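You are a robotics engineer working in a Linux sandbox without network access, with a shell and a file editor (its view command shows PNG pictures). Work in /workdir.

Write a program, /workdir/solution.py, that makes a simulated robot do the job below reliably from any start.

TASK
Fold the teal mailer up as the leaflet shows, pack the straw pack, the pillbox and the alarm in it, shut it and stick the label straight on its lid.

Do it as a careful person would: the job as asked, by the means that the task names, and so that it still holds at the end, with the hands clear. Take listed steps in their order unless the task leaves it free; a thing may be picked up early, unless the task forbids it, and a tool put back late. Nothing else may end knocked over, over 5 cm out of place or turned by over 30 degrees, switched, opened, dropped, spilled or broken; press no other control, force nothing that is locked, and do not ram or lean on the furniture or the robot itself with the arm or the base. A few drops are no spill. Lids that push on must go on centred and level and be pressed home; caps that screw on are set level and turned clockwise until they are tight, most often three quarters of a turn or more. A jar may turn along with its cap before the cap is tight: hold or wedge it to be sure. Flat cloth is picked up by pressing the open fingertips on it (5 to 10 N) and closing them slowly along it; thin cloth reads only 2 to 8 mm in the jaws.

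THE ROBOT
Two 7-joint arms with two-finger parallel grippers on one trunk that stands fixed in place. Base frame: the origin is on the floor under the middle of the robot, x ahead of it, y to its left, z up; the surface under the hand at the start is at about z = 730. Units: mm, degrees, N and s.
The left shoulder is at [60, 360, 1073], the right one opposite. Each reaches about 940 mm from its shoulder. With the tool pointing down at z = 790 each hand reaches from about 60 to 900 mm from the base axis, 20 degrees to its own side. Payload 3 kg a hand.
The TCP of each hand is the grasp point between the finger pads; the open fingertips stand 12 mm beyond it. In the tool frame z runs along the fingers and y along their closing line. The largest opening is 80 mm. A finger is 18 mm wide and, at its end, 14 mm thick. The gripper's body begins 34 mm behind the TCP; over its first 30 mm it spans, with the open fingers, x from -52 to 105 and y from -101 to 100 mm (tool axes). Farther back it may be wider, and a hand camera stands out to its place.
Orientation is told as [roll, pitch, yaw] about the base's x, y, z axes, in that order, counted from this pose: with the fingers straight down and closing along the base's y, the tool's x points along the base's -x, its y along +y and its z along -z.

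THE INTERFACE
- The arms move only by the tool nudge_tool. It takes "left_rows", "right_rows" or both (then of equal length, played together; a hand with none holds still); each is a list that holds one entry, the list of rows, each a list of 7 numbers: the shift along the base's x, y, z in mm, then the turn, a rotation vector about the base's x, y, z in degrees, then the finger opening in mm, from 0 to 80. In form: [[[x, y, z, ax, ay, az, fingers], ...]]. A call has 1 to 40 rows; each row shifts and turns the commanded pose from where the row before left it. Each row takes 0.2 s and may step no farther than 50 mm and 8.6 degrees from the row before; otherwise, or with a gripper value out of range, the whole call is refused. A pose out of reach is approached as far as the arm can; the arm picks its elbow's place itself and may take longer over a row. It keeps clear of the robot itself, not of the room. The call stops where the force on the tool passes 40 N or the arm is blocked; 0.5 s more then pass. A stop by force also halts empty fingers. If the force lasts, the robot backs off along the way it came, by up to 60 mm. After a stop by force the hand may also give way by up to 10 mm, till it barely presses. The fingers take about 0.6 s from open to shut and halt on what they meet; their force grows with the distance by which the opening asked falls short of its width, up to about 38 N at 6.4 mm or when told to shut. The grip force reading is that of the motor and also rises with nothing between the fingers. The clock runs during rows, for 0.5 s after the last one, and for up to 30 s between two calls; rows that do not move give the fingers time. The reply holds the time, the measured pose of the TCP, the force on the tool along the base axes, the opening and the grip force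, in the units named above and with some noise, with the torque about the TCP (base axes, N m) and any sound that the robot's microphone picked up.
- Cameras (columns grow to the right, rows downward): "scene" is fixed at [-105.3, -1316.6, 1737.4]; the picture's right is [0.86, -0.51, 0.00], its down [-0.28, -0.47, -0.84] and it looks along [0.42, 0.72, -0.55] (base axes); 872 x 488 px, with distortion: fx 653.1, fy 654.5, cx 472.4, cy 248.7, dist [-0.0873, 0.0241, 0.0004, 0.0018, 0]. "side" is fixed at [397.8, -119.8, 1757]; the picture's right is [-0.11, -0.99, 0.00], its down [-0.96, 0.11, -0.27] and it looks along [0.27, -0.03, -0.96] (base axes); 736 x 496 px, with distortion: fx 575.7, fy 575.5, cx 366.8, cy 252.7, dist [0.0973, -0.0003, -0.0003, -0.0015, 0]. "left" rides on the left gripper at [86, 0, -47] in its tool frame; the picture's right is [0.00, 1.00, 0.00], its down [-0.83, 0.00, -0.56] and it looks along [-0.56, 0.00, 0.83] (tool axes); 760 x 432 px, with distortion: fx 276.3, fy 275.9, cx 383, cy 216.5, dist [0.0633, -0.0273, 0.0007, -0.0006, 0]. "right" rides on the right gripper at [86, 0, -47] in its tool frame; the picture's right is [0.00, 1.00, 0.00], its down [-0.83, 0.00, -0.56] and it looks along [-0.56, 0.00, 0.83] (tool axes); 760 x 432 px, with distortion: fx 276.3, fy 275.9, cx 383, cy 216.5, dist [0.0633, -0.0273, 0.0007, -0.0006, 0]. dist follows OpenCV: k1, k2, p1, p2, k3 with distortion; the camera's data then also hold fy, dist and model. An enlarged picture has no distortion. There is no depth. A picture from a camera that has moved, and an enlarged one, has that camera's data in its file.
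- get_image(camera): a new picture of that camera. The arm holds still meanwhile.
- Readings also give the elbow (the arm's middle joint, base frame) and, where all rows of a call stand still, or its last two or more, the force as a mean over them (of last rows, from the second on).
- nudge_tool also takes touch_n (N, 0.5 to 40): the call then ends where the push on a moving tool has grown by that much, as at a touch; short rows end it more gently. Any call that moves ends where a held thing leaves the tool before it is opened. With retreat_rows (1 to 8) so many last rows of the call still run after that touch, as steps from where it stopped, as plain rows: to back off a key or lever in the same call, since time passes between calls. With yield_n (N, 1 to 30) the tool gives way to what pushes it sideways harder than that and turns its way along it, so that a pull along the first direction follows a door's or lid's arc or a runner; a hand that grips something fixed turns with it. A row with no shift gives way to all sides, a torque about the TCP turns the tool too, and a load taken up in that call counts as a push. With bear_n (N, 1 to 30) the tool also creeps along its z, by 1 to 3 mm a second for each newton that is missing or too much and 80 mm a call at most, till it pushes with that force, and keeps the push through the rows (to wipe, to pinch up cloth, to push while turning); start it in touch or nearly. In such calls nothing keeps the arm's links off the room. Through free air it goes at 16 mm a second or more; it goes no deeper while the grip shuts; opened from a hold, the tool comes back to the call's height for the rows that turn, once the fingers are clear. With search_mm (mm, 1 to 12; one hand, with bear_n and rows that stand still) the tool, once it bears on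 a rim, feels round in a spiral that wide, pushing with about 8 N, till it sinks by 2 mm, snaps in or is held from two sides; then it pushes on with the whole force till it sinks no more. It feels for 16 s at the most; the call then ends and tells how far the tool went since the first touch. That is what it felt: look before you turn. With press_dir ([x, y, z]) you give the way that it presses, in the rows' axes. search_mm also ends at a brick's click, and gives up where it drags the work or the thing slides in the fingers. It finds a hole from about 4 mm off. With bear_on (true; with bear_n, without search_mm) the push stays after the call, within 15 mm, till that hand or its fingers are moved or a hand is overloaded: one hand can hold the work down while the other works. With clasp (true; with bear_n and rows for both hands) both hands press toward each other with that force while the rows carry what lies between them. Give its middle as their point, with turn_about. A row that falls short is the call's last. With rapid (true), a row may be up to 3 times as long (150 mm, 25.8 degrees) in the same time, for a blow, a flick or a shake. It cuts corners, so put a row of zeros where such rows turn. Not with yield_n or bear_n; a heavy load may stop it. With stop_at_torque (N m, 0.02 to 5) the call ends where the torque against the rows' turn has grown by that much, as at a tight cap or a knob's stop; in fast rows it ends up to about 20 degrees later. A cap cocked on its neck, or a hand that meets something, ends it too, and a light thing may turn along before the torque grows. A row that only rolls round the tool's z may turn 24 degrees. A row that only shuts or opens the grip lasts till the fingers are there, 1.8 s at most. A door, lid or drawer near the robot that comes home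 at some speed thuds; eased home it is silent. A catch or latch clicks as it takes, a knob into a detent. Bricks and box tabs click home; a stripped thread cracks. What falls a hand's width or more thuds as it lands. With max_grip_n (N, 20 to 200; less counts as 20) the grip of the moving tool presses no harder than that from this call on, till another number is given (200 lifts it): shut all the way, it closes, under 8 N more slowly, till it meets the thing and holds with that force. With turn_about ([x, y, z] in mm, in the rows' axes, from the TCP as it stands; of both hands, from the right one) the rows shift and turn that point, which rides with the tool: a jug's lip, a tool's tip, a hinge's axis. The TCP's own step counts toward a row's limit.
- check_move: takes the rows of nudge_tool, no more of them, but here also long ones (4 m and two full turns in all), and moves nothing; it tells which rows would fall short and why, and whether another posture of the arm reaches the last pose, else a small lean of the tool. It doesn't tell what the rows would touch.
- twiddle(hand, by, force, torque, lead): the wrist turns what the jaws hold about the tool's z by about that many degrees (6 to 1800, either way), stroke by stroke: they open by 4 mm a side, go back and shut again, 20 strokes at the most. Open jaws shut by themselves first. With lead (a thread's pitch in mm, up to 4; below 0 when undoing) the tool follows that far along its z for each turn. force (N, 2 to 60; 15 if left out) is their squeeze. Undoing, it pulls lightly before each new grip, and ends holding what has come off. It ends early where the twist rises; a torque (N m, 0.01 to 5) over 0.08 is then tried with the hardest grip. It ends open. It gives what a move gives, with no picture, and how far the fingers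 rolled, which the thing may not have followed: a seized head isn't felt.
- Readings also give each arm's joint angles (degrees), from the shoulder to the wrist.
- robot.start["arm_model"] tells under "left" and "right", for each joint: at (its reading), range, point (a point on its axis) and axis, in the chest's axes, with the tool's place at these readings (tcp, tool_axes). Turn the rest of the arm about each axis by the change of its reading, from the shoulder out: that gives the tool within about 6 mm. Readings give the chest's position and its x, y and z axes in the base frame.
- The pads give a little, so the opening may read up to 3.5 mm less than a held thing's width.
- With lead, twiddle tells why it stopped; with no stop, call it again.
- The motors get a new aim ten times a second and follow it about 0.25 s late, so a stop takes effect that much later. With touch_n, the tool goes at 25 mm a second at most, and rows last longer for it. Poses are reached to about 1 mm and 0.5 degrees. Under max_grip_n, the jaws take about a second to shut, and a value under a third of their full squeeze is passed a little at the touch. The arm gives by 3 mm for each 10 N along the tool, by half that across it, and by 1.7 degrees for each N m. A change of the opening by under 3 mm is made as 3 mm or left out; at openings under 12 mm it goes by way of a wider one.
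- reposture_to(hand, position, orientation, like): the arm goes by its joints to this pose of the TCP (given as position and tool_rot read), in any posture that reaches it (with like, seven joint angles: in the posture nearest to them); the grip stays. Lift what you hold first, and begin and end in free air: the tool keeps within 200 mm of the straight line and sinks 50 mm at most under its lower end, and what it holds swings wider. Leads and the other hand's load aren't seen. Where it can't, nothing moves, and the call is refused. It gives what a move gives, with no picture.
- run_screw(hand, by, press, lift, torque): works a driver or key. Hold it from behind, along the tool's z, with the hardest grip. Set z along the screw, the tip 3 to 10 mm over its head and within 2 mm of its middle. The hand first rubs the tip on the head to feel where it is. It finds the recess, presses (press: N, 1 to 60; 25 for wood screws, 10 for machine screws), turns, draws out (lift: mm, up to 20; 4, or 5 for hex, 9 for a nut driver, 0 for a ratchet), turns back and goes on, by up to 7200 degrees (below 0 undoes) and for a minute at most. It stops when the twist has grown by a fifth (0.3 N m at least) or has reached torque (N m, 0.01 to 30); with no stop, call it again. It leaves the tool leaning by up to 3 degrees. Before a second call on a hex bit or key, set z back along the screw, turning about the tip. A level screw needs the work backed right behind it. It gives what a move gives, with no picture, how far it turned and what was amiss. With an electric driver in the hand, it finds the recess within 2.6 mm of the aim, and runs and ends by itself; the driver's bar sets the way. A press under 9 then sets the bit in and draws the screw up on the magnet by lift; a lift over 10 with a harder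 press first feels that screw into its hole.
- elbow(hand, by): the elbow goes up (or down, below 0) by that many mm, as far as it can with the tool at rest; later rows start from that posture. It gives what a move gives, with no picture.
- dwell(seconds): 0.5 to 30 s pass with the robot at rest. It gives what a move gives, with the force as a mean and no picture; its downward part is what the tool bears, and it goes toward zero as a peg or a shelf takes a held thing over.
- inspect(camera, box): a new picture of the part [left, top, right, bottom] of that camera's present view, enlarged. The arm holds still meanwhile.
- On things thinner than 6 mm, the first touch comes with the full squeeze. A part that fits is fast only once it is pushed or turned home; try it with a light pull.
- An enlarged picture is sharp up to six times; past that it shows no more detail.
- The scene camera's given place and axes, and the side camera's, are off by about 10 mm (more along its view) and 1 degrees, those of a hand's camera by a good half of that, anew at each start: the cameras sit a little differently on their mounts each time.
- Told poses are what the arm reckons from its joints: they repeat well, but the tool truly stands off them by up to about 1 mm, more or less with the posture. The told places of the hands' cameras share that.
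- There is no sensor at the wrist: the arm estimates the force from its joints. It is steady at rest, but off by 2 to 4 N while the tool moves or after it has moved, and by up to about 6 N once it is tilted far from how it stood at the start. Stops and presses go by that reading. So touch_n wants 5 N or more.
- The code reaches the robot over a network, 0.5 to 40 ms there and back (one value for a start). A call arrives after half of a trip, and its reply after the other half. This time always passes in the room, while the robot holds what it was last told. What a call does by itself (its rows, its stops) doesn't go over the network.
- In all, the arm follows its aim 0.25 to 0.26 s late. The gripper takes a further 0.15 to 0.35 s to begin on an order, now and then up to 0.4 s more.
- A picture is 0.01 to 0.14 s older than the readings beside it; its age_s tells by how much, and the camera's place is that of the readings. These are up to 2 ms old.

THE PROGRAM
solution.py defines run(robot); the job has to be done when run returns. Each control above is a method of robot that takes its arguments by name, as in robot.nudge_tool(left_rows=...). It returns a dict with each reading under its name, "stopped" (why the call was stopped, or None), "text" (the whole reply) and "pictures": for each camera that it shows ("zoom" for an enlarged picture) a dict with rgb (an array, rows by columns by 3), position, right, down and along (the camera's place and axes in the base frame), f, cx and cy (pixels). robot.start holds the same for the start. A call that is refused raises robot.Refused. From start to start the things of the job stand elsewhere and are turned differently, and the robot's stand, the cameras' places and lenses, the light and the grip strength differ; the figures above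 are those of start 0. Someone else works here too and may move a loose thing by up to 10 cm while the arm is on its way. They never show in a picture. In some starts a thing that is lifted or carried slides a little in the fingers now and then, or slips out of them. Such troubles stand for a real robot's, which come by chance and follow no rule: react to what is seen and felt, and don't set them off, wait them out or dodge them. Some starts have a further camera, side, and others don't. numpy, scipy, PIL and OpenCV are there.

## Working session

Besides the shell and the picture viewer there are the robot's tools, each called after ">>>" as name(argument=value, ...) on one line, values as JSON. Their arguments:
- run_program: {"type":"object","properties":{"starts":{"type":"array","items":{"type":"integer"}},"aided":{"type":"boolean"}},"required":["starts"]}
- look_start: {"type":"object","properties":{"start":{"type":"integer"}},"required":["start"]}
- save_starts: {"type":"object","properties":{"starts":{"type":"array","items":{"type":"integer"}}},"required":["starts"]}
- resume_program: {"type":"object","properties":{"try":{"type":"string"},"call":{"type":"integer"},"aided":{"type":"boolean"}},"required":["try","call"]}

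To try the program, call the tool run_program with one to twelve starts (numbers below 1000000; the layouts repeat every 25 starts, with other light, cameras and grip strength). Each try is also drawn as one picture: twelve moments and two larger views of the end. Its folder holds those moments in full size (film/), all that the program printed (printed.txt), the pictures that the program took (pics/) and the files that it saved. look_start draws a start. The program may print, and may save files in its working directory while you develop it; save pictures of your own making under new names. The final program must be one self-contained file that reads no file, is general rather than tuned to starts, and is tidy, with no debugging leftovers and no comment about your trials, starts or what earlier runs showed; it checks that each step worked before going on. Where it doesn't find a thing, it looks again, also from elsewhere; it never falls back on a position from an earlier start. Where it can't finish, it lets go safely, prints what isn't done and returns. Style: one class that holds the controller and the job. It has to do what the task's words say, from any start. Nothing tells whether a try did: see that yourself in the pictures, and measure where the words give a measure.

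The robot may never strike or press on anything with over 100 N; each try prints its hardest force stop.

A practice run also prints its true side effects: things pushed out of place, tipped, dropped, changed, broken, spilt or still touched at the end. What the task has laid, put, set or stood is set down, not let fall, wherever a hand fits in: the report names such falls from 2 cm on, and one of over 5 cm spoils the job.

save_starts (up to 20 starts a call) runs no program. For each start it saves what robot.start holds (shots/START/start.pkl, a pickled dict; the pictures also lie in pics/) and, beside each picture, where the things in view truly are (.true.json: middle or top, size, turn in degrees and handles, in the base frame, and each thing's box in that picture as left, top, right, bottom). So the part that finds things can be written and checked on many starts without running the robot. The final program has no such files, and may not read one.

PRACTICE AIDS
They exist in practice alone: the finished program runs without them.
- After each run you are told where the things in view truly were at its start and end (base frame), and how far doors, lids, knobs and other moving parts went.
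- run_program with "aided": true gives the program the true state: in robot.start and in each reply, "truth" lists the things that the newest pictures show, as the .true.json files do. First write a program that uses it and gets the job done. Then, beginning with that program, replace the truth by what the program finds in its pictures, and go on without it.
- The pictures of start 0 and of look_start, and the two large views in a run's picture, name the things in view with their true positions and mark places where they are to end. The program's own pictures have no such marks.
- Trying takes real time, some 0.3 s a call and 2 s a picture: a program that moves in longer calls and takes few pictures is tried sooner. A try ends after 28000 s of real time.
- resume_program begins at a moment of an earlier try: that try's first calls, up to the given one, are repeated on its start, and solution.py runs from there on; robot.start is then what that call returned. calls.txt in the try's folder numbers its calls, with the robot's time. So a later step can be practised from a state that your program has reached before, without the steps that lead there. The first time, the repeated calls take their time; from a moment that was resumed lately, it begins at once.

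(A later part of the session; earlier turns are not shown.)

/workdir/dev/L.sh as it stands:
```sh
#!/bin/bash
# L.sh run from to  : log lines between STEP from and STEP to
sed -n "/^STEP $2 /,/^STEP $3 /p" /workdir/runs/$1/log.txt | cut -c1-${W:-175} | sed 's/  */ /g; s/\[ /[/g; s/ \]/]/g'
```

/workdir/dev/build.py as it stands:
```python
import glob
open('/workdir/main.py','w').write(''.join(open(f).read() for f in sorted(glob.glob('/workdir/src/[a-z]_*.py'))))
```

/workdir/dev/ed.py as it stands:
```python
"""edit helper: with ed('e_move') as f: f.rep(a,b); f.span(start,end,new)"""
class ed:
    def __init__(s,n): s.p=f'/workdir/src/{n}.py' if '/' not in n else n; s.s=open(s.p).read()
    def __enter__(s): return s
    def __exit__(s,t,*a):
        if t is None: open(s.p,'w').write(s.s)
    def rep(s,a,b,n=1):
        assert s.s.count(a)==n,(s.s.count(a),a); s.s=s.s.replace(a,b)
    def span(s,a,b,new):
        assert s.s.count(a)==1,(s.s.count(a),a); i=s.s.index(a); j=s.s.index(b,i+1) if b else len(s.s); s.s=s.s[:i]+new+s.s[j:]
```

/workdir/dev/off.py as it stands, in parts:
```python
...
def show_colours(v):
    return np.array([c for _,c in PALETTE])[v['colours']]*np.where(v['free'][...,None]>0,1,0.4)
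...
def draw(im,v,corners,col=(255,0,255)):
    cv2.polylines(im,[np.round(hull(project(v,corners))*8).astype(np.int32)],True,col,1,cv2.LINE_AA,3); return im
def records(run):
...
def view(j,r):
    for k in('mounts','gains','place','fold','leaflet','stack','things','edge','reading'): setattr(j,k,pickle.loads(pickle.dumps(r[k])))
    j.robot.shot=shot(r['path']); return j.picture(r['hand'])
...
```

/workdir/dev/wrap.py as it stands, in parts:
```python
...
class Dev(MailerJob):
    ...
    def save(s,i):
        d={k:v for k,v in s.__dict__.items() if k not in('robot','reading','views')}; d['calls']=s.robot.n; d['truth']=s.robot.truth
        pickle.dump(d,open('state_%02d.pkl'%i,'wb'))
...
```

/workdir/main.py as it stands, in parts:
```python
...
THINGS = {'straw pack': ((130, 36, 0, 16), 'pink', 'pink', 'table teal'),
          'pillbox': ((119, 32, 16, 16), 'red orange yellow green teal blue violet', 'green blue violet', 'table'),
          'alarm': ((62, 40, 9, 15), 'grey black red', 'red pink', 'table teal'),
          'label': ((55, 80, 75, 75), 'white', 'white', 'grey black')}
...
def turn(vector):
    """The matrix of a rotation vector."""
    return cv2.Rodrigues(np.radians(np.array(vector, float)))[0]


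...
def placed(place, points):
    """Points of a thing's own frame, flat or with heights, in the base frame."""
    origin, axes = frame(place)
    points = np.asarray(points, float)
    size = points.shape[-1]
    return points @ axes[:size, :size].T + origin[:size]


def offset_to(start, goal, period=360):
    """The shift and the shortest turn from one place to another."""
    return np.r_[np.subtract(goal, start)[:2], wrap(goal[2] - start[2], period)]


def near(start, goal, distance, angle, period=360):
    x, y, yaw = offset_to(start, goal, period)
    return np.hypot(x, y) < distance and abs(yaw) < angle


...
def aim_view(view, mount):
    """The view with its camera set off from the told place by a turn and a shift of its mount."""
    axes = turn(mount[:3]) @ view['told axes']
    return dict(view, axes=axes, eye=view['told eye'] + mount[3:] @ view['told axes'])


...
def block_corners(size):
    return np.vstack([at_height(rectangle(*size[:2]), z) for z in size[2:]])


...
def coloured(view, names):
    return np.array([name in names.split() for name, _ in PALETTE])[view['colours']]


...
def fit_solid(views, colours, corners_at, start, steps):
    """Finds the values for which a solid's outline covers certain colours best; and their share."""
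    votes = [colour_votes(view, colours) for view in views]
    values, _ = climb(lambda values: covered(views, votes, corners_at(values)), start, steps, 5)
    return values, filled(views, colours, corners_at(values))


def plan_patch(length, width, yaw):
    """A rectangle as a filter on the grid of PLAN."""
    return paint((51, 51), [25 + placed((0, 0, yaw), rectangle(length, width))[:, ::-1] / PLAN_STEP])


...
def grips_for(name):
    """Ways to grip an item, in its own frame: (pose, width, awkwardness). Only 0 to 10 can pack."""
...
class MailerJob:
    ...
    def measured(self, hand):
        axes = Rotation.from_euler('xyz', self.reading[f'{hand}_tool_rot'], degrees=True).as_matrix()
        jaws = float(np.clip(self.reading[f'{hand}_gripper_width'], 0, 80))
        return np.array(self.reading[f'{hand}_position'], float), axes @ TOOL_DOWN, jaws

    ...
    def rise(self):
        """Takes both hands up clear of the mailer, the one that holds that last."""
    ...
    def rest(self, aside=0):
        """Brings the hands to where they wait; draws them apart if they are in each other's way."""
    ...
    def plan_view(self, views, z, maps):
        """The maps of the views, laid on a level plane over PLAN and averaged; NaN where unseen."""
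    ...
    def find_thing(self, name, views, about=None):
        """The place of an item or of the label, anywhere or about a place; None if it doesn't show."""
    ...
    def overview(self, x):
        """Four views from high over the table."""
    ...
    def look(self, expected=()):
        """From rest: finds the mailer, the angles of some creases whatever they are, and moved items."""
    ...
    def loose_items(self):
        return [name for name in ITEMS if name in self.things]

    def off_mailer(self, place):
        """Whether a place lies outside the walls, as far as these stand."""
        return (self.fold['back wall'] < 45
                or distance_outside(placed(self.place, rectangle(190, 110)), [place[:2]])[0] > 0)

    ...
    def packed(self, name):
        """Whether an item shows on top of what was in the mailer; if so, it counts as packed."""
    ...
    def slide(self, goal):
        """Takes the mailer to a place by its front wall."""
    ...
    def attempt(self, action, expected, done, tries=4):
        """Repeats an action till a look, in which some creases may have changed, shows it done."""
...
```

```bash
cd /workdir/dev; export OMP_NUM_THREADS=1 OPENBLAS_NUM_THREADS=1
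grep -h "held label\|   label" ../runs/077*/log.txt | cut -c1-200
cat > t_h.py <<'E'
import sys; from off import *
ims=[]
for run in sys.argv[1:]:
    R=records(run); j=job(run,13)
    for a,b in zip(R,R[1:]):
        if a['call']+1==b['call'] and 'pack' in a['by'] and 'pick_up' not in a['by'] and a['hand']=='left' and 'look' not in a['by']:
            views=[view(j,a),view(j,b)]; tcp,axes,w=j.measured('left')
            name=min((n for n in ITEMS if n in b['truth']),key=lambda n:np.linalg.norm(np.array(b['truth'][n]['centre'])-tcp)); t=b['truth'][name]
            size,colours=THINGS[name][:2]; best=None
            for grip,_,aw in grips_for(name):
                if aw>0: continue
            grip=grips_for(name)[0][0]
            true=(np.array(t['centre'])-tcp)@axes
            out=[]
            for col,sz in((colours,(*size[:2],0,size[3])),(colours.replace(' teal',''),size)):
                corners=(block_corners(sz)-grip[0])@grip[1]
                at=lambda s:tcp+(corners@turn([0,s[2],0]).T+[s[0],0,s[1]])@axes.T
                s,sh=fit_solid(views,col,at,(0,0,0),(6,3,4)); out+=[s,'%.2f'%sh]
                s,sh=fit_solid(views,col,lambda s:at([s[0],0,0]),(0,),(6,)); out+=[s,'%.2f |'%sh]
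            print(run[4:],name[:5],true,*out)
            if run.endswith('16'): ims+=[draw(v['rgb'].copy(),v,at([0,0,0]))[::2,::2] for v in views]+[show_colours(v)[::2,::2] for v in views]
save('/tmp/h.png',ims,4)
E
python t_h.py 077_start16 077_start6 077_start1 077_start7 077_start12
```

```text
      held label [ 0.  -1.5  2. ] (array([ 1.6,  2.7, 34.6]), array([ 0. ,  2.3, 30.6]), -90.0, 41)
   label [2.5 0.  0.8] (array([21. ,  2.7, 66. ]), np.float64(1.0819094012609867), 0, [795.0, 796.0])
   label [2.8 0.  1.7] (array([21.3,  2.5, 64. ]), np.float64(1.062818187374262), 3, [792.0, 796.0])
      held label [0.8 5.4 1.5] (array([ 1.8,  3. , 40.7]), array([ 0. ,  2.3, 30.6]), -89.0, 42)
   label [2. 4. 0.] (array([19.9,  1. , 64. ]), np.float64(0.9159686325901362), 3, [792.0, 796.0])
   label [1.5 0.  3. ] (array([20.1,  0.7, 64. ]), np.float64(0.8525578443836253), 3, [792.0, 796.0])
      held label [0.8 2.6 0.5] (array([-0.9,  2.1, 37.5]), array([ 0. ,  2.3, 30.6]), -86.0, 43)
   label [0.5 0.  0.4] (array([19.9,  0.1, 65. ]), np.float64(1.2788938797765752), 2, [793.0, 796.0])
   label [0.  0.  4.9] (array([20.2, -1.2, 64. ]), np.float64(1.3666933572020525), 3, [792.0, 796.0])
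      held label [ 3.  -2.2 -1.5] (array([-0.9,  3.9, 32.7]), array([ 0. ,  2.3, 30.6]), -87.0, 44)
   label [-1.5  0.   0.8] (array([18.6, -0.3, 64. ]), np.float64(-0.8303022097490214), 3, [792.0, 796.0])
   label [-2.   2.   1.5] (array([18.6, -1. , 64. ]), np.float64(-0.8637135281368842), 3, [792.0, 796.0])
start16 straw [ 1.3 -0.2 11.5] [ 0.  -0.2 -2.2] 0.94 [-0.2] 0.93 | [ 0.  -0.2 -2.2] 0.94 [-0.2] 0.93 |
start16 pillb [-0.8  0.1 11.7] [30.  -9.   6.2] 0.66 [31.7] 0.69 | [-3.   3.4 -1.5] 0.59 [0.4] 0.55 |
start16 alarm [ 2.8 -0.1 12. ] [  6.   -7.3 -24. ] 0.78 [-3.] 0.78 | [ 2.6  1.5 -1.5] 0.82 [4.1] 0.81 |
start6 straw [ 0.2  0.9 11.2] [0.2 0.8 0.1] 0.95 [0.6] 0.95 | [0.2 0.8 0.1] 0.95 [0.6] 0.95 |
start6 pillb [-0.3 -0.2 12.5] [29.1 -9.8 26.5] 0.65 [45.] 0.67 | [-1.5  3.9 -2.6] 0.56 [2.6] 0.52 |
start6 alarm [ 4.7  0.4 12. ] [-0.8  3.2  1.2] 0.77 [1.9] 0.73 | [ 3.4  5.  -4.8] 0.80 [9.6] 0.76 |
start1 straw [ 0.9  0.4 11.5] [ 0.   0.  -0.5] 0.94 [0.] 0.94 | [ 0.   0.  -0.5] 0.94 [0.] 0.94 |
start1 pillb [ 1.2  0.9 11.6] [37.5 10.5  3. ] 0.71 [34.9] 0.66 | [-0.8  4.1 -1.5] 0.59 [1.5] 0.57 |
start1 alarm [ 1.1  0.8 11.9] [-2.2  0.4  4. ] 0.76 [-1.9] 0.73 | [ 3.   1.5 -2.2] 0.78 [4.3] 0.77 |
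start7 straw [-0.6 -0.8 10.9] [-1.9  0.2  0.2] 0.93 [-1.7] 0.93 | [-1.9  0.2  0.2] 0.93 [-1.7] 0.93 |
start7 pillb [-0.3 -0.9 14.1] [ 7.5 -0.2 -1.1] 0.59 [7.3] 0.59 | [-1.7  6.4 -3.2] 0.58 [1.3] 0.55 |
start7 alarm [-1.4 -0.7 11.9] [-7.1  4.7  0. ] 0.71 [-3.4] 0.68 | [-1.5  4.1 -4.1] 0.73 [0.8] 0.71 |
start12 straw [-1.1  0.1 12.3] [-1.7  2.9 -1.5] 0.93 [-0.4] 0.89 | [-1.7  2.9 -1.5] 0.93 [-0.4] 0.89 |
start12 pillb [-3.   0.1 12.3] [-11.6   6.8   0. ] 0.60 [-7.9] 0.58 | [-5.2  5.1 -2. ] 0.58 [-1.3] 0.53 |
start12 alarm [-0.8 -0.3 11.7] [-9.   6.7  0.5] 0.78 [-2.2] 0.73 | [ 2.6  1.7 -1. ] 0.78 [4.1] 0.77 |
```

```bash
cd /workdir/dev; export OMP_NUM_THREADS=1 OPENBLAS_NUM_THREADS=1
cat > t_f.py <<'E'
import sys; from off import *
run='077_start23'; R=[r for r in records(run) if 'reach_for' in r['by'] and 'overview' not in r['by']]; j=job(run,1); ims=[]
for r in R[3:5]:
    v=view(j,r); name='pillbox'; size, colours, marks, surround = THINGS[name]
    own, marked, around, table = (np.nan_to_num(j.plan_view([v], TABLE + size[3], [coloured(v, names)])) for names in (colours, marks, surround, 'table teal'))
    t=r['truth'][name]; i,k=((np.array(t['centre'][:2])-PLAN[0,0])/4).round().astype(int)
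    yaw=15; inner = plan_patch(*size[:2], yaw); ring = plan_patch(size[0] + 44, size[1] + 44, yaw) - plan_patch(size[0] + 14, size[1] + 14, yaw)
    print([round(float(x[i,k]),2) for x in (cv2.blur(table,(75,75)),cv2.filter2D(own,-1,inner/inner.sum()),cv2.filter2D(around,-1,ring/ring.sum()),cv2.filter2D(marked,-1,inner/inner.sum()))])
    ims+=[v['rgb'],show_colours(v)]
save('/tmp/h.png',[i[::2,::2] for i in ims],2)
E
python t_f.py
```

```text
[0.71, 0.44, 1.0, 0.25]
[0.53, 0.22, 0.87, 0.18]
```

View /tmp/h.png

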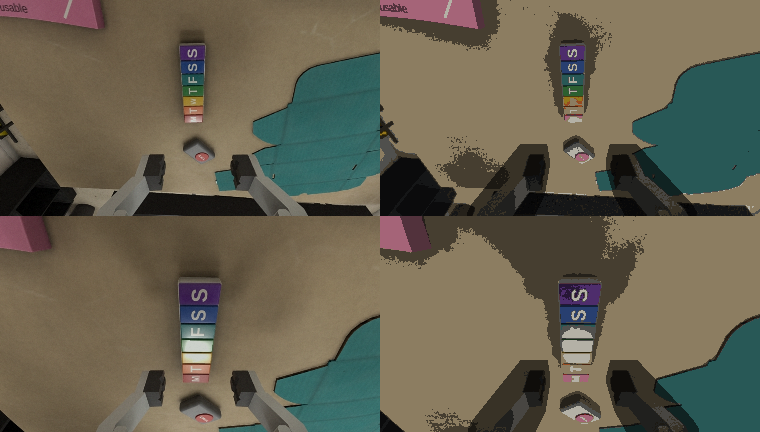

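```bash
cd /workdir/dev; export OMP_NUM_THREADS=1 OPENBLAS_NUM_THREADS=1
python - <<'E'
from ed import ed
with ed('a_head') as f:
    f.span("THINGS = {","          'label': (","""THINGS = {'straw pack': ((130, 36, 0, 16), 'pink white', 'pink', 'table teal'),
          'pillbox': ((119, 32, 16, 16), 'red orange yellow green blue violet white', 'blue violet', 'table teal'),
          'alarm': ((62, 40, 9, 15), 'grey black red pink white', 'red pink', 'table teal'),
""")
with ed('f_see') as f:
    f.rep("return slide if share > 0.5 else None","return slide if share > 0.42 else None")
with ed('h_job') as f:
    f.rep("""        length, breadth, _, height = THINGS[name][0]
        corners = (block_corners((length, breadth, 0, height)) - grip[0]) @ grip[1]
""","""        corners = (block_corners(THINGS[name][0]) - grip[0]) @ grip[1]
""")
    f.rep("abs(slide[0]) > 9","abs(slide[0]) > 7")
E
python build.py
cat > t_f.py <<'E'
import sys; from off import *
for run in sys.argv[1:]:
    R=records(run); j=job(run,1); out=[]
    S=[view(j,r) for r in R[:8]]; 
    for k in('mounts','edge'): setattr(j,k,R[8][k])
    S=[aim_view(v,j.mounts[v['hand']]) for v in S]
    def err(p,t,name):
        if p is None: return 'NONE'
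        e=offset_to((*t['centre'][:2],t['yaw']),p,360 if name=='label' else 180); return '%s %.0f/%.0f'%(name[0],np.hypot(*e[:2]),e[2])
    print(run[4:],'survey',[err(j.find_thing(n,S),R[7]['truth'][n],n) for n in THINGS],end=' close ')
    for r in [r for r in R if 'reach_for' in r['by'] and 'overview' not in r['by']][:14]:
        v=view(j,r); tcp=j.measured('left')[0]; name=min(j.loose_items(),key=lambda n:np.linalg.norm(j.things[n][:2]-tcp[:2]))
        out.append(err(j.find_thing(name,[v],j.things[name]),r['truth'][name],name))
    print(', '.join(out))
E
(python t_f.py 077_start23 077_start12 077_start1 > /tmp/o1.txt 2>&1 &); python t_f.py 077_start16 077_start6 077_start7; sleep 3; cat /tmp/o1.txt; W=150 ./L.sh 077_start16 2 3 | grep "push\|look\|INTERR\|SHORT\|STOP" | head -24
```

```text
start16 survey ['s 3/-0', 'p 1/0', 'a 1/1', 'l 1/0'] close s 2/-0, s 2/0, p 0/-1, p 1/-2, a 2/-1, a 0/-1, s 1/-0, s 1/0, p 1/-1, p 0/-1, a 2/-1, a 3/2
start6 survey ['s 2/0', 'p 2/1', 'a 3/-2', 'l 4/1'] close a 2/-4, a 1/0, s 0/0, s 1/0, p 1/1, p 1/-1, a 2/1, a 3/-2
start7 survey ['s 1/1', 'p 5/4', 'a 3/-1', 'l 0/0'] close s 1/0, s 0/0, s 0/0, s 0/0, p 1/-1, p 1/0, a 1/0, a 2/0, a 1/-2, a 2/0
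start23 survey ['s 1/0', 'p 4/-2', 'a 2/1', 'l 706/4'] close s 4/0, s 1/0, s 2/0, p 1/0, p 1/0, p 1/0, p 2/0, p 1/2, p 1/-0, p 1/1, p 1/0, p 1/0, p 1/-0, p 2/1
start12 survey ['s 1/0', 'p 1/-2', 'a 1/0', 'l 730/27'] close s 0/0, s 1/0, p 3/-1, p 3/0, p 1/0, p 1/-1, p 2/-2, p 1/0, p 2/-0, p 1/-1, p 1/-1, p 2/2, p 1/-0, p 0/0
start1 survey ['s 1/0', 'p 4/5', 'a 1/-1', 'l 1/0'] close s 0/0, s 0/0, p 0/1, p 0/0, a 1/1, a 2/2
 push [386.7 33.5 -81.2] -> [394. 40. -90.]
 pushed c81 l[-154 74 2] e[-1 1 0] F[-3 -2 1] g0/21 r[154 -74 3] e[1 0 0] F[2 0 -2] g0/21 [0.1 -1.5 1.5] 
 look c86 t174 [393.1 40.5 -88.8] err [0.5 -0.6 0.3] share 1.00 cpu 1
 push [393.1 40.5 -88.8] -> [394. 40. -89.4]
 pushed c95 l[-153 73 3] e[0 0 0] F[-1 -3 1] g0/20 r[153 -74 3] e[0 0 0] F[2 0 0] g0/21 [-0.6 -1.2 0.7] 
 look c100 t194 [393.2 40.7 -88.9] err [0.2 -0.2 0.1] share 1.00 cpu 1
 push [393.2 40.7 -88.9] -> [394. 40. -89.4]
 STOP call 105 stopped in row 6 (right hand): the force on the tool passed its limit at 40 N (the readings are from after the stop); the commande
 pushed c110 l[-152 73 2] e[1 0 0] F[0 -2 -2] g0/22 r[152 -74 3] e[-1 0 0] F[2 1 1] g0/0 [-0.6 -1.2 0.7] 
 look c115 t216 [392.8 41.2 -88.9] err [0.7 0.2 0.1] share 1.00 cpu 1
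 push [392.8 41.2 -88.9] -> [394. 40. -89.4]
 pushed c124 l[-154 74 3] e[-1 1 1] F[0 -2 0] g0/22 r[153 -75 2] e[0 -1 0] F[2 1 0] g0/21 [-0.4 -1.2 0.7] 
 look c129 t236 [393.1 40.9 -88.8] err [0.4 -0.1 0.1] share 1.00 cpu 1
 push [393.1 40.9 -88.8] -> [394. 40. -89.4]
 pushed c138 l[-153 74 3] e[0 1 0] F[-1 -2 -2] g0/21 r[153 -73 2] e[0 1 0] F[1 0 0] g0/18 [-0.3 -1.2 0.6] 
 look c143 t257 [392.6 41. -88.9] err [0.5 0.3 0.1] share 1.00 cpu 1
 push [392.6 41. -88.9] -> [394. 40. -89.4]
 pushed c152 l[-153 74 3] e[0 1 0] F[1 -2 -1] g0/21 r[154 -73 2] e[1 0 0] F[2 1 0] g0/21 [0. -1.2 0.7] 
 look c157 t276 [392.8 40.3 -88.8] err [0.3 0.2 0.] share 1.00 cpu 1
 push [392.8 40.3 -88.8] -> [394. 40. -89.4]
 pushed c166 l[-154 73 3] e[-1 -1 0] F[0 -1 0] g0/21 r[153 -73 3] e[0 0 0] F[2 0 -2] g0/21 [-0. -1.2 0.6] 
 look c171 t298 [393.2 40.6 -88.9] err [0.6 -0.2 0.2] share 1.00 cpu 1
 push [393.2 40.6 -88.9] -> [394. 40. -89.5]
 pushed c180 l[-153 74 2] e[0 0 0] F[-1 -3 -1] g0/19 r[153 -74 4] e[0 0 1] F[3 1 0] g0/21 [0. -1.2 0.7] 
```

```bash
cd /workdir/dev; export OMP_NUM_THREADS=1 OPENBLAS_NUM_THREADS=1
python - <<'E'
from ed import ed
with ed('h_job') as f:
    f.rep("""            self.attempt(partial(self.push_blank, route[1]), {}, lambda: True)
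""","""            goal = route[-1] if near(self.place, route[1], 12, 4) else route[1]
            self.attempt(partial(self.push_blank, goal), {}, lambda: True)
""")
    f.span('''    def packed(self, name):''','''    # ------------------------------------------------------------------------ moving the mailer''','''    def packed(self, name):
        """Whether an item shows on top of what was in the mailer; if so, it counts as packed."""
        (length, breadth, _, height), colours = THINGS[name][:2]
        if self.interrupted and self.search(name):
            return False
        corners = block_corners((min(length, 70), breadth - 8, self.stack + height))
        place, share = fit_solid(self.views, colours.replace(' black', ''),
                                 lambda place: placed(place, corners), self.place, (12, 12, 8))
        if share < 0.3 or self.off_mailer(place):
            return False
        self.stack += height
        del self.things[name]
        return True

''')
    f.rep("""                self.locate(name)
                height = 120
""","""                self.locate(name)
                height = 120
""")
with ed('f_see') as f:
    f.span('''    def locate(self, name):''','''    def look(self''','''    def search(self, name):
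        """Looks all over the table for a thing that is no longer where it was; tells whether it shows."""
        self.rise()
        for x in (430, 520):
            place = self.find_thing(name, self.overview(x))
            found = place is not None and self.off_mailer(place)
            if found:
                self.things[name] = place
                break
        self.rest()
        return found

    def locate(self, name):
        if not self.search(name):
            raise RuntimeError(f'the {name} is not in sight')

''')
with ed('e_move') as f:
    f.rep("for hand in hands}, 1, 8))","for hand in hands}, 0.7, 8))")
E
python build.py; grep -h "find label 8\|find label 4" ../runs/077*/log.txt; grep -c . ../runs/077*/log.txt | tr '\n' ' '; grep -h "GAP\|ROOM\|SHORT\|SOUND.*thud" ../runs/077*/log.txt | cut -c1-150 | awk '{$1=$1};1' | head -20
```

```text
      find label 8 [ 725.  -373.  -101.8] err [ 0.  -1.   0.2]
      find label 8 [ 575.  -444.5  -95. ] err [2.  0.5 0. ]
      find label 8 [ 466.5 -301.5 -119. ] err [-0.5  0.5  0. ]
      find label 8 [ 486. -386.  -65.] err [ 3. -3. -1.]
      find label 8 [ 625. -356.  -67.] err [ 3. -2.  1.]
      find label 8 [ 631.  -442.5 -120. ] err [ 0.  -0.5  0. ]
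../runs/077_start1/log.txt:216 ../runs/077_start12/log.txt:312 ../runs/077_start16/log.txt:344 ../runs/077_start23/log.txt:79 ../runs/077_start6/log.txt:220 ../runs/077_start7/log.txt:232 SOUND call 430 heard: thud
```

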